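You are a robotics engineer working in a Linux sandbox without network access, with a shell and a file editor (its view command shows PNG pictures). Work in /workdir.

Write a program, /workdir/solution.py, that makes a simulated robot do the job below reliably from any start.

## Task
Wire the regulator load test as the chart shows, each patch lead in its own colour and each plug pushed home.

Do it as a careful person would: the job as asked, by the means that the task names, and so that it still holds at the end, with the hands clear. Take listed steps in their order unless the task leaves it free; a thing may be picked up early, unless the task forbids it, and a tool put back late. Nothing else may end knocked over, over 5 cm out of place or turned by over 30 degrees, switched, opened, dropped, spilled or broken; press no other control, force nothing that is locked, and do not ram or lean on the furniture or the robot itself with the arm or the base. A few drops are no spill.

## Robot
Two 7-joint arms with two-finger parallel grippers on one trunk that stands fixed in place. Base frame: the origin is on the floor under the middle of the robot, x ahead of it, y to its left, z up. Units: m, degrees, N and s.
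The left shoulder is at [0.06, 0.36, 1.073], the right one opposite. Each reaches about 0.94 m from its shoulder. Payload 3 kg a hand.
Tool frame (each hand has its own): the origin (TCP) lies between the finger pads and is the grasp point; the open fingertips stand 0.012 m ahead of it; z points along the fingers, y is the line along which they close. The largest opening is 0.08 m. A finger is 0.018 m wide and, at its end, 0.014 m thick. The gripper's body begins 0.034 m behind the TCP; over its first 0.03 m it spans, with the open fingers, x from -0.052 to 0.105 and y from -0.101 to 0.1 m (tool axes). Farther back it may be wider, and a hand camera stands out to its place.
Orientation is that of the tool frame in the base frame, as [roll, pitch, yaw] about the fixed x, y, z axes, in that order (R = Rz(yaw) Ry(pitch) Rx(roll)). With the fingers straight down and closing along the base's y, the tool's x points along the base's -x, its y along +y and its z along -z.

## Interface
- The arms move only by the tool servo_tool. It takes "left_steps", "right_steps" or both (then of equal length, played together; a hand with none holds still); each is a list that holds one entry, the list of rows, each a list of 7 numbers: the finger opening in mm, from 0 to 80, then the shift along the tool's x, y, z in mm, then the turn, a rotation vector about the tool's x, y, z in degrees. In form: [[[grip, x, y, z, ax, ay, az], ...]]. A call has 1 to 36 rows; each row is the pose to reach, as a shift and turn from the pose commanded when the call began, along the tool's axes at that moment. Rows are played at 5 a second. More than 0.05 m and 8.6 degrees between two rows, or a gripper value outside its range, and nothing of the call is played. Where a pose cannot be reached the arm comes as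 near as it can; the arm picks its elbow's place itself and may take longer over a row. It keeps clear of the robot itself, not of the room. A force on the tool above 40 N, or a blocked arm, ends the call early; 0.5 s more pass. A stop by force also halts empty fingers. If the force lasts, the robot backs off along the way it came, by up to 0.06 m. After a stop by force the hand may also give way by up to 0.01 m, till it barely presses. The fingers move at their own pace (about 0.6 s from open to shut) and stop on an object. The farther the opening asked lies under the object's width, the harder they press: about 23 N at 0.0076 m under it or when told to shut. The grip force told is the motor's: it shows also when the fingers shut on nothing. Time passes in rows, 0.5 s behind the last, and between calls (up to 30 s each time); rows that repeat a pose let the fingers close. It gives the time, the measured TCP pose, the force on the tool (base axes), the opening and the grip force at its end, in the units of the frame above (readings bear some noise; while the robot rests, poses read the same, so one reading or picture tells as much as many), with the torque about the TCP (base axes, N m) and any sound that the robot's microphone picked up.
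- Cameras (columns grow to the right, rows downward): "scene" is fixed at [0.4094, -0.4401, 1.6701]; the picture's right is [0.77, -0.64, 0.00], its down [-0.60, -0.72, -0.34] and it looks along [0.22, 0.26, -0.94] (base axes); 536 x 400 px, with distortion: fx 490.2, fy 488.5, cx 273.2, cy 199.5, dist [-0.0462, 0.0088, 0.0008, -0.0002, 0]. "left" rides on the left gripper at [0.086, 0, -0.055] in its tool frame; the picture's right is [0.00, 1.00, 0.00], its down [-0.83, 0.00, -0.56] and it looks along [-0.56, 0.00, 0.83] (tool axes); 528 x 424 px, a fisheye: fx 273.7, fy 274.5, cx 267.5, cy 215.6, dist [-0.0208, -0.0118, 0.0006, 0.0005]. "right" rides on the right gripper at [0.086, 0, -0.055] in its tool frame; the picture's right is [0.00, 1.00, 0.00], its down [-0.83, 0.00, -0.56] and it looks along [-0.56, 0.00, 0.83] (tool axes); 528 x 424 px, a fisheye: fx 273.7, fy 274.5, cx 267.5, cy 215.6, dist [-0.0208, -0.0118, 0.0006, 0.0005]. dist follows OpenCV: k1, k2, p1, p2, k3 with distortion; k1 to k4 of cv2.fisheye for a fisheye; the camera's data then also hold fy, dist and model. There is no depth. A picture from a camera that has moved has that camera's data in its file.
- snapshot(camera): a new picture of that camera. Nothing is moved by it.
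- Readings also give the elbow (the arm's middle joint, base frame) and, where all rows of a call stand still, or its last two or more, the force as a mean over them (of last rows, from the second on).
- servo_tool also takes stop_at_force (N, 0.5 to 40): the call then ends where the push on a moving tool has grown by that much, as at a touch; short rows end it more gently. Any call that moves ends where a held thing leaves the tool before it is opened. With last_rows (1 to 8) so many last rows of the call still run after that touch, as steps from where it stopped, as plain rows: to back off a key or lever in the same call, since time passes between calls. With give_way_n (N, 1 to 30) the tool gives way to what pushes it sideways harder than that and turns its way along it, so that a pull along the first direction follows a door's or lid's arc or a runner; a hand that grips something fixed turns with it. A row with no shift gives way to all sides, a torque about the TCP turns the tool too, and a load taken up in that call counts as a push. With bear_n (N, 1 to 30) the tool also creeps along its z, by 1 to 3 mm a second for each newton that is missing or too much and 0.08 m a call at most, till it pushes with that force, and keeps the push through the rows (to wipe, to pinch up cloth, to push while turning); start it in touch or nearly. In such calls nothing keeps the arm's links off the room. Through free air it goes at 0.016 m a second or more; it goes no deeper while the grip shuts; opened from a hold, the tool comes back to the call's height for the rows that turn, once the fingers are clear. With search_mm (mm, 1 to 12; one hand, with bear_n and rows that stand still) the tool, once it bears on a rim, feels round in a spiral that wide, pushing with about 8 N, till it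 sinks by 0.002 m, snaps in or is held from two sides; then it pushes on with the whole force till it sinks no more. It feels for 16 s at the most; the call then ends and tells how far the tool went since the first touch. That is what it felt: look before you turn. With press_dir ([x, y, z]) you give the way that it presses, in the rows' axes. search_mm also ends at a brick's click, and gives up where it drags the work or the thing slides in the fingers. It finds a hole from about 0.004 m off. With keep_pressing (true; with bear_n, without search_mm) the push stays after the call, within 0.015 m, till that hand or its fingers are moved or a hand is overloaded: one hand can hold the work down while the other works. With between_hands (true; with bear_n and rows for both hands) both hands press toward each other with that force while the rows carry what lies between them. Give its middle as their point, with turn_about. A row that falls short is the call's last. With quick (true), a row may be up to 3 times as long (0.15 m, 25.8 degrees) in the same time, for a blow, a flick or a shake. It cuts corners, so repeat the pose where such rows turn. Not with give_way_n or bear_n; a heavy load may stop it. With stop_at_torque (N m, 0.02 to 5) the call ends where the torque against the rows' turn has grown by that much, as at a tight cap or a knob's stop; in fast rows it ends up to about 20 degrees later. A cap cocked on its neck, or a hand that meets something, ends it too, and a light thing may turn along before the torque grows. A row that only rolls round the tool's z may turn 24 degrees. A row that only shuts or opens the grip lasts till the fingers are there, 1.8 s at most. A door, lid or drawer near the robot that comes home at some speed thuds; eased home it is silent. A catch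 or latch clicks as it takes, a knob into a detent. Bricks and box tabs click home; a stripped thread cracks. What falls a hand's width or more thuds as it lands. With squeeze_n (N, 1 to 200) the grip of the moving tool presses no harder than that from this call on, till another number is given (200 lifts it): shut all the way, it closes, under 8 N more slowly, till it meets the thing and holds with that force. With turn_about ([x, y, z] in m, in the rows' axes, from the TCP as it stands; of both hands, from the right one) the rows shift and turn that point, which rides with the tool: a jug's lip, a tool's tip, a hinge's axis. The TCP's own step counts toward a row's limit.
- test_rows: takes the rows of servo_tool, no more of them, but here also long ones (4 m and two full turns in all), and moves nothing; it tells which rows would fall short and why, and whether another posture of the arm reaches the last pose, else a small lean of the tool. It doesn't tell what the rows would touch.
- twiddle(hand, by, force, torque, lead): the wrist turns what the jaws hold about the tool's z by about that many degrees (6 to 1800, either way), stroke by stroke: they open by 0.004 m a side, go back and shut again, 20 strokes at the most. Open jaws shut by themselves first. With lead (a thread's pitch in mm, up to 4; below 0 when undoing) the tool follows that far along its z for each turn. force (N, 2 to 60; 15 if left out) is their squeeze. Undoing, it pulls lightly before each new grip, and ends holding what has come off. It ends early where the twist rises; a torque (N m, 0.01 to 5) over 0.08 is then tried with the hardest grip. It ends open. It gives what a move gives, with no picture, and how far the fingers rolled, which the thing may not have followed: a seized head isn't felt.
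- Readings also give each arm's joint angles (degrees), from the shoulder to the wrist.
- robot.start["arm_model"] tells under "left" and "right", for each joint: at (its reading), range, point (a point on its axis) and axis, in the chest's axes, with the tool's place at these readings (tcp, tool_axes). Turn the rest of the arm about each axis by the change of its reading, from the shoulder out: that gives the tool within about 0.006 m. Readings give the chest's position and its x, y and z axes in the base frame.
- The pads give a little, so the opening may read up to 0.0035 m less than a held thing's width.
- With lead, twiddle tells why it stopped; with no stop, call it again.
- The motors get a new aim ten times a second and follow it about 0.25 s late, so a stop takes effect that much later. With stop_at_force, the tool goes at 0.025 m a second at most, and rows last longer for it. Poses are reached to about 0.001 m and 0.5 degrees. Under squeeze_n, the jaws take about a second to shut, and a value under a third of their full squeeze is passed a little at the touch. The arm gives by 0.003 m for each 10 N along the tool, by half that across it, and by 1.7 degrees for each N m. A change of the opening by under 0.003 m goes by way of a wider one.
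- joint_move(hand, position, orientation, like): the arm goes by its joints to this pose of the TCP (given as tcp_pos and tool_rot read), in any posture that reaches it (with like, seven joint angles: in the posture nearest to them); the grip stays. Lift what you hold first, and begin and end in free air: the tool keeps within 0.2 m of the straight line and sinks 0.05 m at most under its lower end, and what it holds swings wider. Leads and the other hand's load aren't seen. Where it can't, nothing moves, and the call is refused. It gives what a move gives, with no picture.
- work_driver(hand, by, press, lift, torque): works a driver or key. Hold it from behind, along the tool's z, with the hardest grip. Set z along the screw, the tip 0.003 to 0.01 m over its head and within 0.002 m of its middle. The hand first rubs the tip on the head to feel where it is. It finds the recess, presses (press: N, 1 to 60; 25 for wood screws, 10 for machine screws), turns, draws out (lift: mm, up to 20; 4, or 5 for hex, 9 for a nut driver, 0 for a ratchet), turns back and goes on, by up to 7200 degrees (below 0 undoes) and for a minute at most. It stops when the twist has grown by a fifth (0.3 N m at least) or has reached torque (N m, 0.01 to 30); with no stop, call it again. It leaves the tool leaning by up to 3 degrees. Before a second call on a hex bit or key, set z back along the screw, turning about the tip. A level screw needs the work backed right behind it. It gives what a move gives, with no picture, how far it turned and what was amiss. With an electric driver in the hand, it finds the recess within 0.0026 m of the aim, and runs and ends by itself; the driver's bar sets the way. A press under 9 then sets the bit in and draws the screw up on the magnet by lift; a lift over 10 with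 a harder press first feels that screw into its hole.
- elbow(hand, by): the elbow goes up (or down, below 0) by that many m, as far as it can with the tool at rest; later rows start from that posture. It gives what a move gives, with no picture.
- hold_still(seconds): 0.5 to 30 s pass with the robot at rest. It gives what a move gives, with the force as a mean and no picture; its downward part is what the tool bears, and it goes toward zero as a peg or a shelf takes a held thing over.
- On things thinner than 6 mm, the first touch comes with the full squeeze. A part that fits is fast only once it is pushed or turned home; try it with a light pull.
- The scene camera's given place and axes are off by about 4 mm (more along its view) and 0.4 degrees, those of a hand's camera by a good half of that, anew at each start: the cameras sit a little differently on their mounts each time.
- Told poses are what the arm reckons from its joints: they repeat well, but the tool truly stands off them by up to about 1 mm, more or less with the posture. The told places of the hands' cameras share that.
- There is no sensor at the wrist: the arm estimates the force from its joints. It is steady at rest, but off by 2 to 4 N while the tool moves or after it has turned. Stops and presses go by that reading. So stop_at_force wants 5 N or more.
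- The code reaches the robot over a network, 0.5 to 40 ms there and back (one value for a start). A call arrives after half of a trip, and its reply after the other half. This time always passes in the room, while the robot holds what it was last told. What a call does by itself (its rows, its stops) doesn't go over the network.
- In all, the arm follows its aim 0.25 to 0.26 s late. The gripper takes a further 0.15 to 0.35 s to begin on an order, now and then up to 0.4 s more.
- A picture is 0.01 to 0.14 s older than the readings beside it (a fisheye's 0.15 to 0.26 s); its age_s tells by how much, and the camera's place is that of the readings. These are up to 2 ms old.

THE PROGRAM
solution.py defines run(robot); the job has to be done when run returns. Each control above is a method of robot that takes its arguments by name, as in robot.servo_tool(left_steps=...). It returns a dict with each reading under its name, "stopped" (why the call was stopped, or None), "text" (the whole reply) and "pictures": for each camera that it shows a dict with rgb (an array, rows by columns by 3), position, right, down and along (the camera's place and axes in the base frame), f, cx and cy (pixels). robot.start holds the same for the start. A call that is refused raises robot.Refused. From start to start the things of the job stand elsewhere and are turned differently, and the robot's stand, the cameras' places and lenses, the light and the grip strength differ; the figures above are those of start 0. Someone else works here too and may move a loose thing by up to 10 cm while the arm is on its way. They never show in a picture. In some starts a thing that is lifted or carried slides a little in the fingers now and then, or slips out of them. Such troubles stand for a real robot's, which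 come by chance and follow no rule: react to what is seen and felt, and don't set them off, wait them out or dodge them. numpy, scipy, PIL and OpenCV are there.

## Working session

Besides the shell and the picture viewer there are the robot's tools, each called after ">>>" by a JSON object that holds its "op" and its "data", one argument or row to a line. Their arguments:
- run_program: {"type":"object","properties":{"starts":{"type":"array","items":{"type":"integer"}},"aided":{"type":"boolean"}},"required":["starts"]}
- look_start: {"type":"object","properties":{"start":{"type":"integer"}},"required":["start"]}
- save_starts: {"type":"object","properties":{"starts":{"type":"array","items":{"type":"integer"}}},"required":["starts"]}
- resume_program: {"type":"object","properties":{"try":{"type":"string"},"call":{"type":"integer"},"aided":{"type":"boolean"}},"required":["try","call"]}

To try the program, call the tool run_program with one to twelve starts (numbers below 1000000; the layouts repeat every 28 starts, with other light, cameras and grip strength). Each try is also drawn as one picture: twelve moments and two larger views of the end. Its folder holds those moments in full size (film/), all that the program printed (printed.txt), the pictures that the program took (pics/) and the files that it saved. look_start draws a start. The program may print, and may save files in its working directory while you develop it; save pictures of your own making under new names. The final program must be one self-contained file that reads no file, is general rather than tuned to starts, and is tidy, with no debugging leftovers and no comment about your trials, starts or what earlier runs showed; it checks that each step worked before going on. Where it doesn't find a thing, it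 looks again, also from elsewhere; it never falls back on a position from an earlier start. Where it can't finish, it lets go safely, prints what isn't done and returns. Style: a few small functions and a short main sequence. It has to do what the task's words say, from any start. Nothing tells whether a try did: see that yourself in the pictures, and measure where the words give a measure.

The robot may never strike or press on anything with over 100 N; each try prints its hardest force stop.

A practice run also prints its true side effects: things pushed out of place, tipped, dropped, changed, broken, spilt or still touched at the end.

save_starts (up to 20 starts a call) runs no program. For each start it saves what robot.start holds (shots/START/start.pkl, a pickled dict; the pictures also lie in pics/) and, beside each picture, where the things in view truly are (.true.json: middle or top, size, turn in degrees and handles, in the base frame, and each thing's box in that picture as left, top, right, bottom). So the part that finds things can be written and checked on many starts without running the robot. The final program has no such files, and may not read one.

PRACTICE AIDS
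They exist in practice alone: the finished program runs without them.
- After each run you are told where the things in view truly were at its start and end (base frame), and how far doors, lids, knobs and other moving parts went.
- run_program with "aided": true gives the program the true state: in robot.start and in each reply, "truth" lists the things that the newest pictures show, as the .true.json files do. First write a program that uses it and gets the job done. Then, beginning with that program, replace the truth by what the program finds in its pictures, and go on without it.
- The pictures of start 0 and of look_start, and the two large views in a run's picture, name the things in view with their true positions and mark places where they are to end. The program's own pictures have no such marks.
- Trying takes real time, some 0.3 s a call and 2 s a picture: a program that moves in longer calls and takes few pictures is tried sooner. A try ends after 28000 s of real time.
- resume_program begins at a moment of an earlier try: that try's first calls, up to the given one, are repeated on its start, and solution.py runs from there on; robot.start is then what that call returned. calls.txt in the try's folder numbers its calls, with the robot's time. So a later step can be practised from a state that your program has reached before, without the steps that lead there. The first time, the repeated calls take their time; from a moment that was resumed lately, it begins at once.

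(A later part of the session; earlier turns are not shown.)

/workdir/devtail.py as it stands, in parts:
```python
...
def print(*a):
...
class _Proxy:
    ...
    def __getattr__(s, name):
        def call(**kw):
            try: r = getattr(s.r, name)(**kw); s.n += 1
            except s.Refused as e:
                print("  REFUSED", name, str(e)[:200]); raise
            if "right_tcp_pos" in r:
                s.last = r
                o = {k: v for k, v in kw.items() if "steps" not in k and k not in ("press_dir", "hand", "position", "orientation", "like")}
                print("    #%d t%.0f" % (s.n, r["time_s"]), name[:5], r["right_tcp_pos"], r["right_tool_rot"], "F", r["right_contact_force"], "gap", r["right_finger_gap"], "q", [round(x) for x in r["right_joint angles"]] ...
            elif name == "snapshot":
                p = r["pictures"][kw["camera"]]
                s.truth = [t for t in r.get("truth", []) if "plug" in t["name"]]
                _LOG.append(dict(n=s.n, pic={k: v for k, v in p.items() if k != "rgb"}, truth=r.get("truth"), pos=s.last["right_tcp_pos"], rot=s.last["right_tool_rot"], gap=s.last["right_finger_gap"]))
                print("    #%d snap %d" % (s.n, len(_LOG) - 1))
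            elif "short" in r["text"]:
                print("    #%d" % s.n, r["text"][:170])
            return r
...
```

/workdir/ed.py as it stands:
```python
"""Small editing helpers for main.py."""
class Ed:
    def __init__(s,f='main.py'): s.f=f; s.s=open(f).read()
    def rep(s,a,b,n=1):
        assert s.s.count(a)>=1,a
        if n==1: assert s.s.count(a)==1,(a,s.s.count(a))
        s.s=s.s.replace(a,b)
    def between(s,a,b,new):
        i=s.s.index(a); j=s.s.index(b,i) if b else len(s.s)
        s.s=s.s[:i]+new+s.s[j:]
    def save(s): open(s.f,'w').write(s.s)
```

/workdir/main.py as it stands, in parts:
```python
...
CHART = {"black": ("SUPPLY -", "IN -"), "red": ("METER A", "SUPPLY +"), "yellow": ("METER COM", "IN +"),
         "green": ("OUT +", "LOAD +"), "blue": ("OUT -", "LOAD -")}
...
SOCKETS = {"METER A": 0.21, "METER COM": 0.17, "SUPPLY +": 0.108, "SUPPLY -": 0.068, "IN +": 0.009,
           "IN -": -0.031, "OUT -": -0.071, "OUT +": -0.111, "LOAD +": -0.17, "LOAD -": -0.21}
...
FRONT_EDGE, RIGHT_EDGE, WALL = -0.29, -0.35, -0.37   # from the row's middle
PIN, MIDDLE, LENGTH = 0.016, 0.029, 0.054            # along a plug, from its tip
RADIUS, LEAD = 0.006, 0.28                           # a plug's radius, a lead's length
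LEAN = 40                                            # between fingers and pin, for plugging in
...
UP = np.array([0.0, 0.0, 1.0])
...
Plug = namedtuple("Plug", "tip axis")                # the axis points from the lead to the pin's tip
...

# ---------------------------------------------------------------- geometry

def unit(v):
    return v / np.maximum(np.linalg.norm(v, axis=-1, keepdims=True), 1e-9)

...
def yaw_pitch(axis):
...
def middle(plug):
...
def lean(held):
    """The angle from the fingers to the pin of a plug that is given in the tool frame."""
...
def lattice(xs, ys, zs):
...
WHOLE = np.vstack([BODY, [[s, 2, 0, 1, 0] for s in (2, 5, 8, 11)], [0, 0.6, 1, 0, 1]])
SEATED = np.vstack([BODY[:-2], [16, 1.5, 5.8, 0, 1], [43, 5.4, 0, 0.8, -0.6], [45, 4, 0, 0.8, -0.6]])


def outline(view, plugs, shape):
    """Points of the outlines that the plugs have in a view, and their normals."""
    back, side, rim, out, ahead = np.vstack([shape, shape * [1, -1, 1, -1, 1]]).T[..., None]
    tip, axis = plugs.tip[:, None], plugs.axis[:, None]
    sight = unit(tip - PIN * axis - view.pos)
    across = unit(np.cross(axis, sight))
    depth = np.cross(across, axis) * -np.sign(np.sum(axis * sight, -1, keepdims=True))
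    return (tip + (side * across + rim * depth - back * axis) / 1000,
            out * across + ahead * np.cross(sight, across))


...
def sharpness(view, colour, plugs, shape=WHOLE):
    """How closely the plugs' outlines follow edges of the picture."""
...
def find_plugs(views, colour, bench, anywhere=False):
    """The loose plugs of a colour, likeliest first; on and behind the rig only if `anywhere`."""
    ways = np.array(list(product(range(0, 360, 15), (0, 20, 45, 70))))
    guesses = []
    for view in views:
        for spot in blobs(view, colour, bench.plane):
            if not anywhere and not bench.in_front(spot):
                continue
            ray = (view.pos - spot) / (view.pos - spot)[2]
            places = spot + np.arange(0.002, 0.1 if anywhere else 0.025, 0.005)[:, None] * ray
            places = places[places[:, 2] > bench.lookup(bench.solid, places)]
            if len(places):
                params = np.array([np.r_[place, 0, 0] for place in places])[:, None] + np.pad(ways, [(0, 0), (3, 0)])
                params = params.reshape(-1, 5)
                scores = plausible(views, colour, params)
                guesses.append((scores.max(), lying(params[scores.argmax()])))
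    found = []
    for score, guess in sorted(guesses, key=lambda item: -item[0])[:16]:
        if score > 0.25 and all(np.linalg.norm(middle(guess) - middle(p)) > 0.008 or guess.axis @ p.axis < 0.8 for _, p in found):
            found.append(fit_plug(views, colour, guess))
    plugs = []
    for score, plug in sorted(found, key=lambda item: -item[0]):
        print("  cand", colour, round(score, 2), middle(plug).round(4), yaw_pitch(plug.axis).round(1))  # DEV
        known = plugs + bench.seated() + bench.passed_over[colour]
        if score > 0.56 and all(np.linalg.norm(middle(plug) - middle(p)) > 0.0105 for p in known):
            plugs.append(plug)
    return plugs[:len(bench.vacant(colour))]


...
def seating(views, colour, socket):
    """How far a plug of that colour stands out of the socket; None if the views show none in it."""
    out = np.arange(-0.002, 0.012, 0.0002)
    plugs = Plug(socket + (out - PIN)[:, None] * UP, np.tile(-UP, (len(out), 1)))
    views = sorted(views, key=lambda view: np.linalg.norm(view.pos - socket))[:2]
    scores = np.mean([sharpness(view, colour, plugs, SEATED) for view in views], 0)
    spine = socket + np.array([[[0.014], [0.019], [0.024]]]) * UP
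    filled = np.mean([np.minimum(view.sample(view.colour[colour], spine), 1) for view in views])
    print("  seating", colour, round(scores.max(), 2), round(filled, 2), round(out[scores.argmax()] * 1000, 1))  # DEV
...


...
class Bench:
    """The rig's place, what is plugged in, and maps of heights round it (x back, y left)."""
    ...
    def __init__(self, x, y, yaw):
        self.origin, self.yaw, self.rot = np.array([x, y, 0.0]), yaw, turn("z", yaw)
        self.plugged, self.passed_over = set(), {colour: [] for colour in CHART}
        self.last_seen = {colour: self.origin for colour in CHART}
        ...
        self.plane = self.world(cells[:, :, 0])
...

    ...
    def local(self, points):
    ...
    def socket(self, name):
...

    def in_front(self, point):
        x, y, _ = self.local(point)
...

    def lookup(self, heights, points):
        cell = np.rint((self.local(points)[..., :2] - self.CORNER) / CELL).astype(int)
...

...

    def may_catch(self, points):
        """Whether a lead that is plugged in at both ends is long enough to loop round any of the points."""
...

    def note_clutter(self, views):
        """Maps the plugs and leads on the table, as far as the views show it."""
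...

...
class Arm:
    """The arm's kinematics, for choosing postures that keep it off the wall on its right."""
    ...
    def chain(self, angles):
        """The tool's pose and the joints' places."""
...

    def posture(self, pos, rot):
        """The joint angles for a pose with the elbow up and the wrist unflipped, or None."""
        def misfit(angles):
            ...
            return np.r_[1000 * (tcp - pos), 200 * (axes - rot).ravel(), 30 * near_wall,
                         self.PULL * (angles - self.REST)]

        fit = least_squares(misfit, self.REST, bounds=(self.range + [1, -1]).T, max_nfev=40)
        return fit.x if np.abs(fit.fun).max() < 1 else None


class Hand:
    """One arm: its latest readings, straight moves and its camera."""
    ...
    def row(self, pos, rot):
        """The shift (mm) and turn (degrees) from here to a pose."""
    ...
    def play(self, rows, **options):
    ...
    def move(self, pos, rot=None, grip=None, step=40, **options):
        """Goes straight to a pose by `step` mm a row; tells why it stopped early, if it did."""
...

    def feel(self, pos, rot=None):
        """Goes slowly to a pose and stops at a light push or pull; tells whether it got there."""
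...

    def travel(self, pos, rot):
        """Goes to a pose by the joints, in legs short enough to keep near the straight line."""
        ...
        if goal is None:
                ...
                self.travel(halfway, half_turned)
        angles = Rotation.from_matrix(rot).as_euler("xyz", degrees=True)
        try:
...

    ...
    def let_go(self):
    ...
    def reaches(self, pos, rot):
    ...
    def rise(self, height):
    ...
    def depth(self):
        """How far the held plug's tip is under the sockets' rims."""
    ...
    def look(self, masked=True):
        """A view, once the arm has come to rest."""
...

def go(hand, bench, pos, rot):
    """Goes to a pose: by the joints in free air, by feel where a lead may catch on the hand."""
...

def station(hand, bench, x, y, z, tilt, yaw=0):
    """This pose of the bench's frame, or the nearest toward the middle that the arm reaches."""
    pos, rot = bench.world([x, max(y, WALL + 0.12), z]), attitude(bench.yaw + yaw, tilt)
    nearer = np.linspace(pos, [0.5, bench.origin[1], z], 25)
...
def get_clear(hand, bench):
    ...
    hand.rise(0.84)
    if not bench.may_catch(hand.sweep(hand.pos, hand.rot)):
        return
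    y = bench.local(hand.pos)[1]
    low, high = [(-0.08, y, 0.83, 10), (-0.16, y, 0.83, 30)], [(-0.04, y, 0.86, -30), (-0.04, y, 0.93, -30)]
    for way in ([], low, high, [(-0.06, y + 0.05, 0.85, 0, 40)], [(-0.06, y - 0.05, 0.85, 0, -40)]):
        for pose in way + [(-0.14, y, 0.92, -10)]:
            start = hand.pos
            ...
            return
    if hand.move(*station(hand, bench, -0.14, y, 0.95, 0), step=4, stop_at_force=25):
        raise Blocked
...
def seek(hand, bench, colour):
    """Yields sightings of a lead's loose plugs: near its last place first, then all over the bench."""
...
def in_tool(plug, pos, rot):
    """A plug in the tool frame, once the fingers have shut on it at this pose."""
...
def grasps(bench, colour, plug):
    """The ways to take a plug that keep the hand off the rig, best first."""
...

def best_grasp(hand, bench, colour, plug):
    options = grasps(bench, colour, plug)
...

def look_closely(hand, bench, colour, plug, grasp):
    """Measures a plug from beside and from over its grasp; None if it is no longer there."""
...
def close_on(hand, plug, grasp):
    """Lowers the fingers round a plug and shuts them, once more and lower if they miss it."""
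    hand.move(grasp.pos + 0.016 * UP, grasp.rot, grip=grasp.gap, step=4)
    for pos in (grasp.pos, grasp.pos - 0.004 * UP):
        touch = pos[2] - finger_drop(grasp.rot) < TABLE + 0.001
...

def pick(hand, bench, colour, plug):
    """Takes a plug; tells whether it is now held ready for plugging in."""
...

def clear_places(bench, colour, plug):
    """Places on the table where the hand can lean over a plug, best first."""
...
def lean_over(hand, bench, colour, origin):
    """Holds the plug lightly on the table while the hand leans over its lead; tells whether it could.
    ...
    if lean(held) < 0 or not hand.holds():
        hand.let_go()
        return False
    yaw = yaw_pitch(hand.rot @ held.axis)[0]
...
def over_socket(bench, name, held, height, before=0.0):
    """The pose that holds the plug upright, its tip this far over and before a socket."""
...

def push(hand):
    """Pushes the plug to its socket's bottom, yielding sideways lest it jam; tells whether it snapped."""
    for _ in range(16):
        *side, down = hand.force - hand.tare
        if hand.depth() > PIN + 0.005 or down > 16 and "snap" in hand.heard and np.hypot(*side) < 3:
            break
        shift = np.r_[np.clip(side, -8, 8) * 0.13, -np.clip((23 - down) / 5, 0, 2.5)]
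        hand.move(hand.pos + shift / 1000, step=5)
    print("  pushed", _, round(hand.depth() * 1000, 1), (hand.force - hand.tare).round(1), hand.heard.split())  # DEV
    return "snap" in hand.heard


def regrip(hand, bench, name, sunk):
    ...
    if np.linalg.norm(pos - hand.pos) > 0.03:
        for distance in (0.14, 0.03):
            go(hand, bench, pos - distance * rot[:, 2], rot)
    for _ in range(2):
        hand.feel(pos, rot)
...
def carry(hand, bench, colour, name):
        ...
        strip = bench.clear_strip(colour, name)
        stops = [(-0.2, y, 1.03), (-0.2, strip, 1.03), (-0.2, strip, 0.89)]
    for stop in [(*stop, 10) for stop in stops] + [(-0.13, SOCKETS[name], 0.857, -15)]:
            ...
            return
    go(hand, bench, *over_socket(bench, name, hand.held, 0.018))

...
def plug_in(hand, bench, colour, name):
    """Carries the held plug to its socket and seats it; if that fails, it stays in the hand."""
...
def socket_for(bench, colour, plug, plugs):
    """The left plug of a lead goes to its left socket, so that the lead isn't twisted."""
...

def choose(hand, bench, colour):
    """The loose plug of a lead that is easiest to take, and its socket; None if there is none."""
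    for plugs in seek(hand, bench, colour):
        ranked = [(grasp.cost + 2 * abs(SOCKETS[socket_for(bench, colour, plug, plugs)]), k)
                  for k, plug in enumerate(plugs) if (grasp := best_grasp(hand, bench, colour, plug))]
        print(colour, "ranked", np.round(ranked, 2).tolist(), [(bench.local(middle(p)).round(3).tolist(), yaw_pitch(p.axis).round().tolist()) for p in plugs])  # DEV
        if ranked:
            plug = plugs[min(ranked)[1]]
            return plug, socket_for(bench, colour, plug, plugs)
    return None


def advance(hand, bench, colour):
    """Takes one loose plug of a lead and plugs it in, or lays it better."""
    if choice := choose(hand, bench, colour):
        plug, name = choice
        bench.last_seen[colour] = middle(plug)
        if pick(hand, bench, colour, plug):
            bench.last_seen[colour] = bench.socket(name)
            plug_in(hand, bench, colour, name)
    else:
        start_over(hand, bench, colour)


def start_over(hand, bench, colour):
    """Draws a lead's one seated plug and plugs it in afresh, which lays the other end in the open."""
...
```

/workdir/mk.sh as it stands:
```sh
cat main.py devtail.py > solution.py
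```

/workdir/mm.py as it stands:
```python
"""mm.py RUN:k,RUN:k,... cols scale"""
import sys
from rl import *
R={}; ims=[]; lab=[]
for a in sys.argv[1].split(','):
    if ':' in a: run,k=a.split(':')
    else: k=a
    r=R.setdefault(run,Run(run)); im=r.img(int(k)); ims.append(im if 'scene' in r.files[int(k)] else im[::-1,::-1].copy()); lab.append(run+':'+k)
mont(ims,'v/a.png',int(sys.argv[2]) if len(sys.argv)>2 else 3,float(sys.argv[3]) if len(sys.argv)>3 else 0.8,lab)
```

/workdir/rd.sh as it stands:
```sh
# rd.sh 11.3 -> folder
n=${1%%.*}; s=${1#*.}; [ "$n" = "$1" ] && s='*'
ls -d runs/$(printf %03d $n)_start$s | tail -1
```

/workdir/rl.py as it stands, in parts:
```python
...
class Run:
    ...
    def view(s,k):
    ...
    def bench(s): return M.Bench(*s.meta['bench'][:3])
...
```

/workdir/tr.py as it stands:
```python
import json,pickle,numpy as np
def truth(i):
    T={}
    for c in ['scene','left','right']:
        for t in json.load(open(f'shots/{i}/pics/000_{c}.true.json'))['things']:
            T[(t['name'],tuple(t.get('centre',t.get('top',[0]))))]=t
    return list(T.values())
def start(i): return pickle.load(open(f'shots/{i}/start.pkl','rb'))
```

```bash
cd /workdir && W=300 python3 at.py 20.12 | head -16;  W=240 python3 at.py 20.4 | head -9; W=240 python3 at.py 20.7 | head -7;  W=240 python3 at.py 20.8,20.9
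```

```text
--- 20.12
7 - [51-64] gre R R(179,-118,819;43,-17) R R(178,-119,820;47,-16) R R(179,-121,819;108,17) R R(-28,80,774;-94,31) POP H.57(-0.8)/.51(-0.6) e(-2,-1,1;p90/89) pk7.5 push9:15.4:18S
8 - [65-78] gre R R(179,-118,820;43,-17) R R(178,-119,820;45,-17) R R(-27,67,777;-100,42) R R(-28,67,780;-101,36) POP H.56(-0.9)/.50(-2.4) e(-1,0,1;p90/90) pk6.7 push9:15.3:18S
9 - [79-92] gre R R(-28,65,780;-91,35) R R(178,-118,820;49,-15) R R(-27,67,778;-96,41) R R(-28,65,780;-93,38) POP H.57(-1.0)/.51(-0.2) e(-1,0,1;p90/89) pk6.1 push8:15.2:16S
10 - [93-106] gre R R(-28,64,781;-90,35) R R(180,-119,819;45,-20) R R(-27,65,779;-88,34) R R(-27,64,779;-92,39) POP H.55(-0.8)/.5(-2.6) e(-1,0,1;p90/90) pk7.4 push9:15.3:16S
11 - [107-108] gre POP H.57(-2.2)/.51(-0.1) e(-1,0,1;p90/89) pk0.8,-0.9 push8:15.0:17S
12 - [109-122] gre R R(-27,64,779;-91,38) R R(180,-114,819;-139,20) R R(-27,64,778;-95,43) R R(-28,63,779;-91,39) POP H.57(-0.8)/.51(-1.4) e(-1,-1,0;p90/89) pk6.9 push8:15.0:17S
14 - [129-136] blu R(-58,-98,759;59,15) G2.6/g23/l75/t0 C.79 e(0,0,0;p16/16) G1.4/g18/l104/t-30 C.77 e(0,0,0;p18/16) G2.6/g23/l71/t0 C.79 e(0,0,0;p16/16)
15 - [137-144] blu R(-58,-98,761;60,17) G1.2/g18/l93/t-20 C.78 e(0,1,0;p18/16) G3.2/g33/l90/t-20 C.77 e(-1,0,1;p19/16) G1.4/g18/l101/t-30 C.77 e(0,1,1;p19/16)
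16 - [145-152] blu R(-58,-98,760;60,16) G1.4/g18/l104/t-30 C.77 e(0,1,0;p18/16) G2.6/g23/l71/t0 C.79 e(-1,0,1;p16/16) G1.4/g18/l104/t-30 C.77 e(0,1,1;p18/16)
17 - [153-160] blu R(-58,-98,760;60,17) G1.2/g18/l93/t-20 C.78 e(0,1,0;p18/16) G3.2/g33/l90/t-20 C.77 e(-1,0,1;p20/16) G1.4/g18/l100/t-30 C.77 e(0,1,0;p18/16)
18 - [161-162] blu POP H.60(-0.1)/.53(1.6) e(0,0,-1;p90/89) pk7.1 push9:16.1:19S
20 - [170-186] gre R R(-27,63,780;-92,37) R R(178,-119,820;47,-17) R R(-27,64,778;-96,45) R R(-27,63,779;-92,40) POP BLOCKED:plug_in>carry>go CAUGHT(-0.14,(-0.11396946396058302),0.92 CAUGHT(-0.16,(-0.11396946396058302),0.83 CAUGHT(-0.04,(-0.11396946396058302),0.93 CAUGHT(-0.06,(-0.06396946396058302),0.85
21 - [187-191] gre BLOCKED:seek>look_from>go CAUGHT(-0.14,(-0.1451310625814058),0.92, CAUGHT(-0.16,(-0.1451310625814058),0.83, CAUGHT(-0.04,(-0.1451310625814058),0.93, CAUGHT(-0.14,(-0.1451310625814058),0.92, CAUGHT(-0.06,(-0.19513106258140578),0.85 BLOCKED:wire>tidy_up>get_clear
22 - [192-196] gre BLOCKED:seek>look_from>go CAUGHT(-0.14,(-0.15753061904095977),0.92 CAUGHT(-0.16,(-0.15753061904095977),0.83 CAUGHT(-0.04,(-0.15753061904095977),0.93 CAUGHT(-0.06,(-0.10753061904095977),0.85 CAUGHT(-0.06,(-0.20753061904095976),0.85 BLOCKED:wire>tidy_up>get_clear
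23 - [197-201] gre BLOCKED:inspect>look_from>go BLOCKED:seek>look_from>go CAUGHT(-0.14,(-0.16103039887591242),0.92 CAUGHT(-0.16,(-0.16103039887591242),0.83 CAUGHT(-0.04,(-0.16103039887591242),0.93 CAUGHT(-0.14,(-0.16103039887591242),0.92 CAUGHT(-0.06,(-0.2110303988759124),0.85, POP POP lay
--- 20.4
2 - [19-24] red R(-218,-67,756;29,-1)(-238,-28,756;28,-1) G0.0/g22/l41/t50 C.8 e(2,-1,0;p0/0) G0.0/g22/l40/t50 H.54(-0.0)/.49(1.3) e(0,-1,1;p90/90) pk0.1,-0.5,-0.4,-0.4,-0.5,-0.6,-0.4,-0.4,-0.3,-0.6 sea10.0 push15:9.9:6 push15:9.5:4 H.57(0.3)/.
3 - [25-30] red R(-130,115,756;-92,1)(-162,79,756;-6,-1) G0.0/g22/l39/t50 C.7 e(1,-2,0;p0/0) G0.0/g22/l40/t50 H.53(1.0)/.47(1.4) e(0,-1,1;p90/89) pk1.2,-0.3 sea11.2 push15:11.2:2 push15:10.5:4 H.57(0.5)/.50(0.4) e(1,-2,0;p90/89) pk0.9,-0.4 push
4 - [31-36] red R(-137,117,758;57,8)(-225,219,757;4,-1) G0.3/g22/l52/t30 C.77 e(1,0,-1;p12/8) G0.3/g22/l58/t20 lay H.54(0.3)/.49(-0.7) e(0,-2,0;p90/89) pk0.9,-0.7 sea9.8 push15:9.9:4 push15:10.8:2 H.52(-1.6)/.46(-1.3) e(0,-2,1;p90/89) pk0.8,-0.
7 - [50-55] yel R(-180,243,756;-12,0)(-187,183,756;-9,-1) G0.2/g22/l51/t40 C.76 e(2,-2,0;p0/0) G0.2/g22/l50/t40 lay H.56(1.6)/.50(-0.5) e(0,-1,0;p88/87) pk2.0,1.0 push15:10.0:5 push15:10.8:6 H.56(-1.1)/.51(-0.9) e(1,-1,0;p90/90) pk0.8,-0.6 push
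9 - [63-68] yel R(-119,63,756;-36,0) G0.6/g22/l70/t20 C.76 e(2,-2,0;p0/0) G0.6/g22/l70/t20 lay H.59(4.7)/.53(1.9) e(0,-2,0;p90/90) pk1.6,0.1 sea10.5 push15:10.5:6 push15:10.2:5 H.58(-0.3)/.52(1.9) e(0,-1,0;p90/90) pk1.2,-0.3 push15:5.6:6 push15
11 - [76-83] gre R(-221,110,756;-9,-1)(-222,135,756;8,0) G4.7/g34/l41/t50 C.78 e(2,-2,0;p0/0) G4.8/g65/l90/t0 C.74 e(2,-1,0;p0/0) G4.9/g34/l40/t50 C.77 e(2,-2,0;p0/0)
14 - [96-97] blu R(-79,-274,756;9,0)(-81,-303,755;-1,0) G6.4/g65/l90/t0 STOP#1408:the_force_on_the_tool_passe BLOCKED:go>travel>travel
15 - [98-101] blu R(-79,-274,756;8,0)(-81,-303,755;-1,0) G6.9/g65/l49/t40 C.78 e(1,-1,1;p5/0) G7.3/g64/l40/t40
--- 20.7
2 - [19-24] red R(-212,-116,755;-10,-1)(-204,-73,755;-10,0) G0.0/g22/l41/t50 C.79 e(2,1,0;p0/0) G0.0/g22/l40/t50 H.54(1.7)/.47(11.3) e(0,2,0;p90/89) pk1.2,0.3 sea10.7 push15:10.8:7 push15:11.8:3 H.56(-1.5)/.52(6.4) e(1,2,1;p90/89) pk8.0 push15:
3 - [25-30] red R(-157,131,756;-2,-1)(-155,13,756;108,0) G0.0/g22/l40/t50 C.78 e(1,2,2;p-5/0) G0.1/g22/l45/t50 lay H.57(2.3)/.52(2.8) e(0,1,0;p90/89) pk0.6,-0.1,6.9 push15:7.0:3 push15:8.3:0 H.53(-1.0)/.48(4.3) e(1,1,0;p90/87) pk1.9,0.1 sea10.6
5 - [37-40] red R(-140,170,756;164,0) G0.4/g22/l60/t30 C.74 e(0,2,-1;p0/1) G0.2/g22/l50/t40
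6 - [41-43] red R(-128,177,757;-111,4) G1.6/g27/l45/t40 BLOCKED:look_closely>look_closely>go
7 - [44-45] red POP H.58(0.5)/.52(2.2) e(2,2,0;p90/89) pk6.8 push11:16.2:16S
8 - [46-51] red R(-152,83,756;89,-2) G0.0/g22/l42/t50 C.79 e(2,2,1;p-5/0) G0.0/g22/l45/t50 lay H.45(0.5)/.41(0.1) e(0,2,0;p89/90) pk1.0,-0.1 sea10.9 push15:11.0:5 push15:11.4:4 H.53(-0.0)/.47(3.6) e(1,2,0;p90/90) pk5.9 push15:10.4:7 push15:10.9
--- 20.8
6 - [45-52] gre R(-172,119,758;-31,-2)(-193,90,757;-30,-3) G1.8/g22/l63/t30 C.76 e(1,0,0;p0/0) G2.4/g27/l40/t50 C.77 e(0,0,2;p-1/0) G1.9/g22/l61/t30 C.75 e(1,0,0;p0/0)
11 - [79-93] bla bla:.68/0.3/-0.8 bla:.75/1.0/-0.6 red:.63/nan/-0.8 red:.68/1.0/-0.8 yel:.5/1.0/-1.2 yel:.61/1.0/-0.4 gre:.55/0.9/1.0 gre:.64/1.0/1.2 blu:.63/1.0/-0.2 blu:.62/nan/-0.4 R R(226,160,774;44,-18) R R(-1,68,806;27,89) G0.0/g22/l41/t-4
13 - [102-114] end bla:.57/1.0/7.2 push15:8.6:5 bla:.76/1.0/-0.6 red:.62/nan/-0.8 red:.61/1.0/-1.4 yel:.49/1.0/-1.2 yel:.67/1.0/-0.2 gre:.55/0.9/1.2 gre:.65/1.0/1.2 blu:.63/1.0/0.0 blu:.62/nan/-0.4 bla:.63/1.0/-0.4 bla:.77/1.0/-0.6 red:.62/nan/-
--- 20.9
0 - [0-12] bla R(-175,48,756;-15,0)(-186,6,756;-14,-1) G0.0/g22/l41/t50 C.74 e(3,0,0;p0/0) G0.0/g22/l40/t50 H.58(1.4)/.53(12.5) e(0,0,0;p90/88) pk0.7,-0.3 sea9.5 push15:9.6:7 push15:10.5:4 H.63(-0.3)/.57(2.6) e(2,-1,0;p90/89) pk1.5,0.1 push15:1
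3 - [26-31] red R(-184,-112,756;8,0)(-190,-69,756;8,0) G0.2/g22/l40/t50 C.79 e(3,0,0;p0/0) G0.2/g22/l40/t50 H.49(1.8)/.44(3.5) e(1,0,0;p90/89) pk1.2,-0.0 sea10.4 push15:10.4:4 push15:11.6:4 H.54(-1.7)/.49(-1.5) e(2,1,1;p90/89) pk6.5 push15:10.6
6 - [45-50] yel R(-151,269,757;33,-2)(-127,232,758;30,3) G0.8/g22/l82/t10 C.78 e(3,1,0;p0/0) G0.8/g22/l80/t10 lay H.53(3.7)/.48(-2.3) e(2,0,0;p88/84) pk5.5 push15:9.6:10 push15:16.1:11 H.53(-3.8)/.46(6.4) e(1,0,-1;p90/87) pk11.0 push15:11.0:1 p
8 - [57-62] yel R(-125,107,756;-129,0) G2.5/g34/l90/t0 C.78 e(2,-1,-1;p0/0) G2.5/g34/l90/t0 lay H.48(-0.2)/.43(3.2) e(0,0,1;p78/81) pk-0.6,-0.8,0.2 sea7.4 push15:7.5:6 push15:8.3:0 H.57(-0.2)/.51(0.1) e(2,0,0;p90/87) pk0.9,0.2,1.6 sea9.5 push15
10 - [70-73] gre R(-73,220,756;-76,0)(-94,213,756;-87,0) G5.5/g65/l90/t0 C.74 e(3,-1,0;p0/0) G5.2/g65/l90/t0
11 - [74-79] gre R(-71,204,756;-52,-1)(-107,223,757;-59,-2) G2.5/g27/l81/t10 C.74 e(3,-1,0;p0/0) G3.1/g27/l80/t10 lay H.48(9.4)/.44(11.8) e(5,0,-1;p80/67) pk1.9,2.2,2.0,2.3,1.9,3.8 sea10.1 str-22.0 push6:21.7:11 push15:18.4:22 H.48(-5.2)/.42(8.3
12 - [80-85] gre R(-104,-163,756;99,0)(-134,-106,756;-8,-4) G0.0/g22/l44/t50 C.68 e(3,1,-2;p-6/-9) G0.3/g22/l46/t50 lay H.51(1.0)/.45(4.5) e(3,0,-1;p87/81) pk0.6,4.9 sea6.3 str-4.0 push15:4.0:2 push15:8.1:0 H.50(-4.6)/.46(7.0) e(0,0,0;p90/85) pk
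13 - [86-89] gre R(-160,-120,756;45,0)(-102,5,755;-124,1) G0.0/g22/l40/t50 C.78 e(2,1,-1;p0/-3) G0.0/g22/l40/t50
14 - [90-95] gre R(-101,1,756;-125,-1)(-123,-141,756;112,2) G0.3/g22/l38/t50 C.76 e(1,0,0;p0/0) G0.1/g22/l40/t50 H.50(-0.2)/.44(0.4) e(1,0,0;p90/90) pk1.2,-0.1 sea10.6 push15:10.6:5 push15:8.5:-3 H.52(1.6)/.47(2.9) e(1,-1,1;p90/88) pk0.4,-0.4,-0
15 - [96-95] gre 
20 - [123-129] end bla:.77/1.0/-0.4 bla:.78/1.0/-0.4 red:.64/nan/-0.8 red:.68/1.0/-0.6 yel:.5/1.0/-0.8 yel:.66/1.0/-0.4 gre:.48/1.0/1.2 gre:.6/1.0/1.4 blu:.67/1.0/-0.2 blu:.64/nan/0.0
```

```bash
cd /workdir && W=300 python3 at.py 20.12 4-6; python3 mm.py 20.12:1,45,49,50,51,53 3 0.9
```

```text
--- 20.12
4 + [33-38] yel R(-174,238,756;-37,0)(-183,206,756;-45,0) G3.4/g27/l40/t50 C.78 e(-1,0,0;p0/0) G4.1/g34/l40/t50 lay H.49(10.8)/.43(-4.1) e(0,0,0;p90/89) pk6.3 push8:15.8:16S
5 + [39-44] yel R(-116,162,756;-62,0) G0.6/g22/l70/t20 C.76 e(-1,0,0;p0/0) G0.6/g22/l70/t20 lay H.49(0.3)/.43(6.9) e(1,-1,0;p82/83) pk5.3 str-5.1 push9:15.7:16S
6 + [45-50] gre R(-163,125,758;-10,12)(-155,111,756;-6,-1) G3.3/g18/l108/t-30 C.63 e(-1,0,0;p12/11) G3.0/g18/l109/t-30 lay H.54(0.9)/.48(2.9) e(0,0,0;p90/89) pk5.8 push10:16.4:18S
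```

View /workdir/v/a.png

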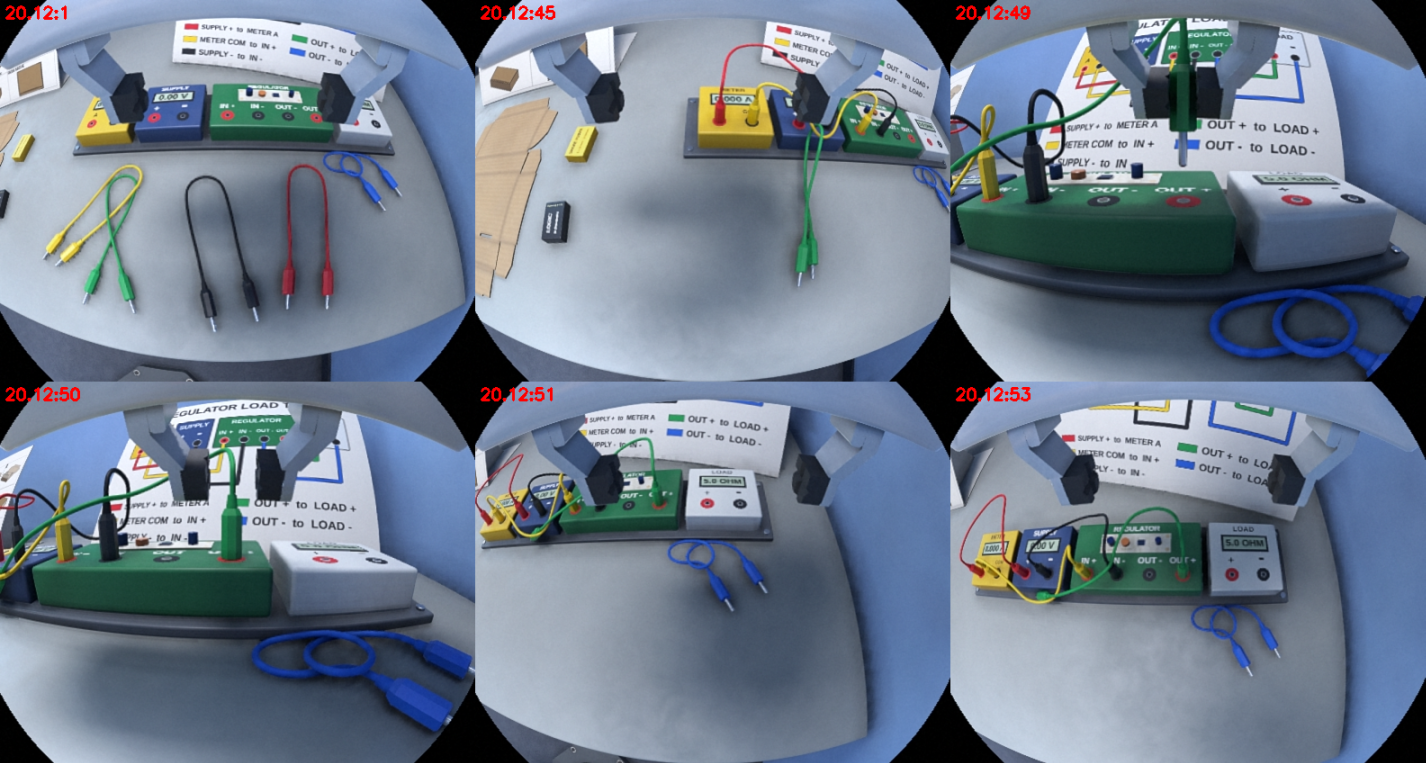

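```bash
cd /workdir && python3 - <<'E'
from ed import Ed
e=Ed()
# seating
e.between('SEATED = ','\n\n\ndef outline','''SEATED = np.array([[s, 6, 0, 1, 0] for s in (20, 30, 39)] + [[48, 2.9, 0, 1, 0]]
                  + [[42.5 + k, 5.7 - 0.7 * k, 0, 0.85, -0.5] for k in range(4)])''')
e.between('    plugs = Plug(socket + (out - PIN)','\n\n\n# ------','''    tips = socket + lattice(0.0, np.arange(-6, 7) * 0.0005, out - PIN).reshape(-1, 3)
    plugs = Plug(tips, np.tile(-UP, (len(tips), 1)))
    views = sorted(views, key=lambda view: np.linalg.norm(view.pos - socket))[:2]
    scores = np.mean([sharpness(view, colour, plugs, SEATED).reshape(-1, len(out)).max(0) for view in views], 0)
    print("  seating", colour, round(scores.max(), 2), "-", round(out[scores.argmax()] * 1000, 1))  # DEV
    return out[scores.argmax()] if scores.max() > 0.45 else None''')
# bench
e.rep('''        self.plugged, self.passed_over = set(), {colour: [] for colour in CHART}''',
'''        self.plugged, self.tried, self.passed_over = set(), [], {colour: [] for colour in CHART}''')
e.between('    def in_front(','    def lookup','''    def within(self, points, rig):
        """Whether points are over the part of the table where plugs can be, with or without the rig."""
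        x, y, _ = self.local(points).T
        back = 0.085 if rig else np.where(np.abs(y) > 0.28, 0.05, -0.025)
        return (FRONT_EDGE - 0.01 < x) & (x < back) & (RIGHT_EDGE - 0.01 < y) & (y < 0.36)

''')
e.rep('''            if not anywhere and not bench.in_front(spot):
                continue
''','')
e.rep('''places = places[places[:, 2] > bench.lookup(bench.solid, places)]''','''places = places[(places[:, 2] > bench.lookup(bench.solid, places)) & bench.within(places, anywhere)]''')
e.rep('on and behind the rig only if','on the rig only if')
e.between('    def may_catch','    def note_clutter','''    def may_catch(self, sweep):
        """Whether a hand on this way could hook a lead that is plugged in at both ends and draw it taut."""
        spans = [sum(np.linalg.norm(sweep - self.socket(name) - 0.04 * UP, axis=-1) for name in ends)
                 for ends in CHART.values() if self.plugged.issuperset(ends)]
        return any(np.any((least < LEAD) & (span > np.maximum(least + 0.015, 0.18)))
                   for span, least in zip(spans, map(np.minimum.accumulate, spans)))

    def near_wall(self, sweep):
        """By how much the hand is too near the wall for a quick move, at each stage of its way."""
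        return np.maximum(WALL + 0.025 - self.local(sweep)[..., 1].min(-1), 0)

''')
# hand
e.rep('''    def feel(self, pos''','''    def nudge(self, shift):
        """Shifts the arm's aim by some mm, keeping the push that it has built up."""
        self.play([np.r_[shift @ self.rot, 0, 0, 0]])

    def feel(self, pos''')
e.rep('''    def posture(self, pos, rot):
        """The joint angles for a pose with the elbow up and the wrist unflipped, or None."""''',
'''    def posture(self, pos, rot, like=REST):
        """The joint angles for a pose, by default with the elbow up and the wrist unflipped, or None."""''')
e.rep('self.PULL * (angles - self.REST)]','self.PULL * (angles - like)]')
e.rep('''        fit = least_squares(misfit, self.REST, bounds=(self.range + [1, -1]).T, max_nfev=40)''',
'''        limits = (self.range + [1, -1]).T
        fit = least_squares(misfit, np.clip(like, *limits), bounds=limits, max_nfev=40)''')
e.between('    def travel(','        angles = Rotation.from_matrix(rot)','''    def travel(self, pos, rot, like=Arm.REST):
        """Goes to a pose by the joints, in legs short enough to keep near the straight line."""
        goal = self.arm.posture(pos, rot, like)
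        if goal is None:
            raise Blocked
        halfway, between = (self.pos + pos) / 2, (self.angles + goal) / 2
        bulge, half_turned, _ = self.arm.chain(between)
        if np.linalg.norm(bulge - halfway) > 0.01 and np.linalg.norm(self.row(pos, rot)) > 40:
            if self.arm.posture(halfway, half_turned, between) is not None:
                self.travel(halfway, half_turned, between)
''')
e.between('def go(hand','def station','''def go_straight(hand, bench, pos, rot):
    """Goes to a pose by the joints in free air, by feel near the wall and where a lead may catch."""
    for goal in (pos, np.r_[pos[:2], max(pos[2], hand.pos[2])]):
        sweep = hand.sweep(goal, rot)
        if not (bench.may_catch(sweep) or bench.near_wall(sweep).max() > 0.005) and hand.reaches(goal, rot):
            hand.travel(goal, rot)
            if goal is pos:
                return
    if not (hand.reaches(pos, rot) and hand.feel(pos, rot)):
        raise Blocked


def go(hand, bench, pos, rot):
    """Goes to a pose, stepping away from the wall for a turn that would swing the hand into it."""
    lack, left = bench.near_wall(hand.sweep(pos, rot)), bench.rot[:, 1]
    if lack.max() > max(lack[0], lack[-1]) + 0.002:
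        go_straight(hand, bench, hand.pos + lack[:6].max() * left, hand.rot)
        go_straight(hand, bench, pos + lack[3:].max() * left, rot)
    go_straight(hand, bench, pos, rot)


''')
e.rep('max(y, WALL + 0.12)','max(y, WALL + 0.135)')
e.between('    if not bench.may_catch(hand.sweep(hand.pos, hand.rot)):','    low, high','''    y = bench.local(hand.pos)[1]
    if not bench.may_catch(hand.sweep(*station(hand, bench, -0.14, y, 0.92, -10))):
        return
''')
e.rep('''    if hand.move(*station(hand, bench, -0.14, y, 0.95, 0), step=4''','''    hand.let_go()
    if hand.move(*station(hand, bench, -0.14, y, 0.95, 0), step=4''')
# grasps
e.between('def best_grasp','def look_closely','''def alike(grasp, other):
    return np.linalg.norm(grasp.pos - other.pos) < 0.015 and np.trace(grasp.rot.T @ other.rot) > 2.85


def best_grasp(hand, bench, colour, plug, planned=None):
    """The best grasp in reach, favouring the planned one and shunning those that were tried in vain."""
    def cost(grasp):
        return grasp.cost + sum((-0.7 if other is planned else 1) * alike(grasp, other) for other in bench.tried)

    options = sorted(grasps(bench, colour, plug), key=cost)
    return next((grasp._replace(cost=cost(grasp)) for grasp in options[:4] + options[4::3]
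                 if all(hand.reaches(grasp.pos + height * UP, grasp.rot) for height in (-0.005, 0.085))), None)


''')
e.rep('''    hand.move(grasp.pos + 0.016 * UP, grasp.rot, grip=grasp.gap, step=4)
''','''    if hand.move(grasp.pos + 0.016 * UP, grasp.rot, grip=grasp.gap, step=4, stop_at_force=12):
        return False
''')
e.between('def pick(','def clear_places','''def pick(hand, bench, colour, plug, grasp):
    """Takes a plug; tells whether it is now held ready for plugging in."""
    for _ in range(2):
        print("  grasp cost %.2f" % grasp.cost, grasp.pos.round(4), "gap", round(grasp.gap), "lean", round(lean(in_tool(plug, grasp.pos, grasp.rot))), "tilt", round(np.degrees(np.arcsin(grasp.rot[2, 0]))))  # DEV
        bench.tried.append(planned := grasp)
        hand.rise(grasp.pos[2] + 0.085)
        plug = look_closely(hand, bench, colour, plug, planned)
        grasp = plug and best_grasp(hand, bench, colour, plug, planned)
        if grasp is None:
            return False
        if alike(grasp, planned):
            break
    else:
        hand.rise(grasp.pos[2] + 0.07)
        go(hand, bench, grasp.pos + 0.07 * UP, grasp.rot)
    print("  grasp cost %.2f" % grasp.cost, grasp.pos.round(4), "gap", round(grasp.gap), "lean", round(lean(in_tool(plug, grasp.pos, grasp.rot))), "tilt", round(np.degrees(np.arcsin(grasp.rot[2, 0]))))  # DEV
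    if not close_on(hand, plug, grasp):
        return False
    bench.tried.pop()
    square = plug.axis[2] == 0 and abs(lean(hand.held) - LEAN) < 2 and abs(plug.axis @ hand.rot[:, 1]) < 0.1
    return square or lean_over(hand, bench, colour, plug)


''')
e.between('def push(','    print("  pushed"','''def push(hand):
    """Pushes the plug to its socket's bottom, yielding sideways lest it jam; tells whether it snapped."""
    for _ in range(16):
        *side, down = hand.force - hand.tare
        if hand.depth() > PIN + 0.005 or down > (16 if "snap" in hand.heard else 21) and np.hypot(*side) < 2.5:
            break
        hand.nudge(np.r_[np.clip(side, -8, 8) * 0.13, -np.clip((25 - down) / 5, 0, 2.5)])
''')
e.rep('''hand.heard.split())  # DEV
''','''hand.heard.split())  # DEV
    hand.nudge(0.2 * (hand.force - hand.tare))
''')
e.rep('stops = [(-0.2, y, 1.03), (-0.2, strip, 1.03), (-0.2, strip, 0.89)]','stops = [(-0.24, y, 1.12), (-0.24, strip, 1.12), (-0.19, strip, 0.92)]')
e.rep('''    go(hand, bench, *over_socket(bench, name, hand.held, 0.018))''','''    hand.travel(*over_socket(bench, name, hand.held, 0.018))''')
e.rep('''        for distance in (0.14, 0.03):
            go(hand, bench, pos - distance * rot[:, 2], rot)
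''','''        go(hand, bench, *station(hand, bench, -0.13, SOCKETS[name], 0.88, -15))
        hand.travel(pos - 0.04 * rot[:, 2], rot)
''')
e.between('def choose(','def start_over','''def choose(hand, bench, colour):
    """The loose plug of a lead that is easiest to take, its grasp and its socket; None if there is none."""
    for plugs in seek(hand, bench, colour):
        options = [(plug, grasp, socket_for(bench, colour, plug, plugs))
                   for plug in plugs if (grasp := best_grasp(hand, bench, colour, plug))]
        print(colour, "ranked", [(bench.local(middle(p)).round(3).tolist(), yaw_pitch(p.axis).round().tolist()) for p in plugs])  # DEV
        if options:
            return min(options, key=lambda option: option[1].cost + 2 * abs(SOCKETS[option[2]]))
    return None


def advance(hand, bench, colour):
    """Takes one loose plug of a lead and plugs it in, or lays it better."""
    if choice := choose(hand, bench, colour):
        plug, grasp, name = choice
        bench.last_seen[colour] = middle(plug)
        if pick(hand, bench, colour, plug, grasp):
            bench.last_seen[colour] = bench.socket(name)
            plug_in(hand, bench, colour, name)
    else:
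        start_over(hand, bench, colour)


''')
e.save()
d=Ed('devtail.py')
d.rep('''        def call(**kw):
''','''        def call(**kw):
            if s.last["time_s"] > 2400 and name != "snapshot": raise TimeoutError
''')
d.save()
E
sh mk.sh; python3 -m pyflakes main.py 2>/dev/null; python3 -c "import main"; grep -n "in_front" *.py | grep -v "main_v\|solution"; sed -i 's/Bench.in_front/Bench.within/' t*.py; cat t14.py | head -30
```

```text
t11.py:19:            out.append((s,run,k,[round(float(M.likeness(v,col,P)[0]),2) for v in V],[round(float(M.sharpness(v,col,P)[0]),2) for v in V],[round(1000*min([np.linalg.norm(x-c) for x in M.blobs(v,col,b.plane)]+[1])) for v in V],[len([x for x in M.blobs(v,col,b.plane) if b.in_front(x)]) for v in V],round(1000*np.linalg.norm(p.tip-0.027*p.axis-c),1),V,c))
import sys,numpy as np, main as M
from main import *
from tr import *
class R: pass
for i in range(28):
    S=start(i); r=R(); r.start=S; h=Hand(r,'right'); b=spot_rig([View(p) for p in S['pictures'].values()])
    b=Bench(round((b.origin[0]-.014)/.05)*.05+.014,round((b.origin[1]+.03)/.05)*.05-.03,0); h.arm.wall=b.origin[1]+WALL
    out=[]
    for t in truth(i):
        if 'plug' in t['name']:
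            ax=direction(t['yaw']+90,90-t['tilt']); p=Plug(np.array(t['centre'])+0.027*ax,ax); l=b.local(middle(p))
            if l[1]<-0.2 or l[0]>-0.085 or l[1]>0.27:
                g=best_grasp(h,b,t['name'].split()[0],p)
                out.append('%s(%.2f,%.2f,%d) %s'%(t['name'][:3],l[0],l[1],t['yaw']+90,'NONE' if g is None else '%.1f'%g.cost))
    held=hold(40,0.005,0.0086)
    print(i,b.origin[:2].round(3),' '.join(out),[n for n in SOCKETS if not h.reaches(*over_socket(b,n,held,0.018))],[n for n in SOCKETS if not h.reaches(*over_socket(b,n,held,-0.024))])
```

```bash
cd /workdir && python3 - <<'E'
from ed import Ed
e=Ed()
e.between('        for pose in way + [(-0.14','    hand.let_go()\n    if hand.move(*station','''        try:
            for pose in way + [(-0.14, y, 0.92, -10)]:
                start = hand.pos
                go(hand, bench, *station(hand, bench, *pose))
            return
        except Blocked:
            print("  CAUGHT", np.round(pose, 2).tolist())  # DEV
            hand.look()  # DEV
            hand.move(hand.pos + np.clip(start - hand.pos, -0.01, 0.01), step=4)
''')
e.save()
E
sh mk.sh; sed -i 's/b.in_front(x)/b.within(x,False)/' t11.py; time python3 t14.py; python3 - <<'E'
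from main import *
from tr import start
class R: pass
r=R(); r.start=start(0); h=Hand(r,'right')
for x in (0.664,0.764):
  for y in (-0.28,-0.18):
    b=Bench(x,y,0); h.arm.wall=y+WALL
    print(x,y,[b.local(station(h,b,-0.24,s,1.12,10)[0]).round(2).tolist() for s in (-0.25,-0.1,0.05,0.25)], [np.round(h.arm.posture(*station(h,b,-0.24,s,1.12,10))).tolist() for s in (-0.1,0.25)])
E
```

```text
0 [ 0.714 -0.28 ] yel(-0.08,0.23,-3) 0.6 yel(-0.08,0.19,-2) 0.6 blu(-0.10,-0.23,30) 0.4 [] []
1 [ 0.664 -0.18 ] yel(-0.19,0.27,-10) 0.0 blu(-0.16,-0.23,-23) 0.2 [] []
2 [ 0.664 -0.28 ] blu(-0.18,-0.23,37) 0.0 blu(-0.15,-0.27,37) 0.0 [] []
3 [ 0.764 -0.18 ] blu(-0.11,-0.26,-26) 1.2 blu(-0.13,-0.30,-26) 3.7 [] []
4 [ 0.764 -0.18 ] blu(-0.08,-0.26,-1) 0.4 blu(-0.08,-0.30,-1) 5.6 [] []
5 [ 0.664 -0.23 ] gre(-0.08,0.08,8) 0.6 blu(-0.17,-0.21,-37) 0.4 blu(-0.20,-0.24,-37) 0.8 [] []
6 [ 0.664 -0.23 ] blu(-0.14,-0.23,-17) 0.0 blu(-0.16,-0.27,-17) 2.5 [] []
7 [ 0.714 -0.23 ] blu(-0.08,-0.24,-38) 0.8 blu(-0.10,-0.27,-38) 1.2 [] []
8 [ 0.764 -0.18 ] yel(-0.11,0.31,-6) 1.0 blu(-0.22,-0.22,-22) 0.0 blu(-0.23,-0.26,-22) 1.2 [] []
9 [ 0.764 -0.18 ] blu(-0.11,-0.22,22) 0.4 blu(-0.09,-0.26,22) 0.6 [] []
10 [ 0.764 -0.18 ] blu(-0.08,-0.27,-37) 1.2 blu(-0.11,-0.30,-37) 2.9 [] []
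11 [ 0.664 -0.28 ] blu(-0.11,-0.23,2) 0.4 [] []
12 [ 0.714 -0.28 ] blu(-0.08,-0.22,28) 0.6 [] []
13 [ 0.764 -0.18 ] blu(-0.11,-0.22,-9) 0.4 blu(-0.12,-0.26,-9) 2.2 [] []
14 [ 0.714 -0.18 ] blu(-0.07,-0.19,-29) 0.6 blu(-0.09,-0.23,-29) 0.6 [] []
15 [ 0.764 -0.18 ] yel(-0.14,0.28,10) 0.8 blu(-0.18,-0.22,33) 0.0 blu(-0.15,-0.26,33) 0.0 [] []
16 [ 0.764 -0.18 ] blu(-0.18,-0.25,27) 0.0 blu(-0.16,-0.29,27) 1.7 [] []
17 [ 0.764 -0.18 ] yel(-0.14,0.27,-40) 0.2 blu(-0.17,-0.21,36) 0.0 [] []
18 [ 0.764 -0.18 ] blu(-0.16,-0.21,8) 0.0 blu(-0.15,-0.25,8) 0.0 [] []
19 [ 0.764 -0.18 ] blu(-0.15,-0.25,-16) 1.0 blu(-0.16,-0.30,-16) 4.1 [] []
20 [ 0.764 -0.18 ] yel(-0.08,0.20,33) 0.8 blu(-0.14,-0.23,20) 0.0 blu(-0.12,-0.27,20) 1.7 [] []
21 [ 0.714 -0.18 ] yel(-0.11,0.33,28) 1.0 yel(-0.09,0.29,28) 0.8 blu(-0.11,-0.25,5) 0.4 blu(-0.11,-0.29,5) 4.3 [] []
22 [ 0.764 -0.18 ] blu(-0.08,-0.18,1) 0.6 blu(-0.08,-0.23,1) 0.6 [] []
23 [ 0.714 -0.18 ] yel(-0.14,0.28,-38) 0.0 [] []
24 [ 0.664 -0.18 ] yel(-0.18,0.29,-21) 0.0 blu(-0.17,-0.22,1) 0.0 blu(-0.17,-0.27,1) 1.7 [] []
25 [ 0.714 -0.23 ] yel(-0.13,0.27,-22) 0.0 blu(-0.16,-0.23,-33) 0.6 [] []
26 [ 0.714 -0.28 ] blu(-0.10,-0.24,-29) 0.6 blu(-0.12,-0.27,-29) 1.6 [] []
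27 [ 0.764 -0.18 ] yel(-0.11,0.28,-29) 0.8 blu(-0.22,-0.21,-6) 0.0 [] []
0.664 -0.28 [[-0.24, -0.24, 1.12], [-0.24, -0.1, 1.12], [-0.24, 0.05, 1.12], [-0.24, 0.25, 1.12]] [[3.0, -28.0, -5.0, 138.0, -3.0, 80.0, -1.0], [44.0, -7.0, -4.0, 118.0, 6.0, 77.0, 38.0]]
0.664 -0.18 [[-0.24, -0.24, 1.12], [-0.24, -0.1, 1.12], [-0.24, 0.05, 1.12], [-0.24, 0.25, 1.12]] [[14.0, -27.0, -2.0, 137.0, 1.0, 80.0, 12.0], [45.0, 5.0, 3.0, 104.0, 7.0, 78.0, 45.0]]
0.764 -0.28 [[-0.24, -0.24, 1.12], [-0.24, -0.1, 1.12], [-0.24, 0.05, 1.12], [-0.24, 0.25, 1.12]] [[0.0, -10.0, -3.0, 121.0, -1.0, 79.0, -2.0], [30.0, 7.0, 3.0, 101.0, 5.0, 80.0, 33.0]]
0.764 -0.18 [[-0.24, -0.24, 1.12], [-0.24, -0.1, 1.12], [-0.24, 0.05, 1.12], [-0.24, 0.25, 1.12]] [[12.0, -9.0, -3.0, 120.0, 1.0, 79.0, 9.0], [34.0, 19.0, 8.0, 85.0, 4.0, 84.0, 41.0]]
real	0m55.389s
user	0m54.136s
sys	0m0.451s
```

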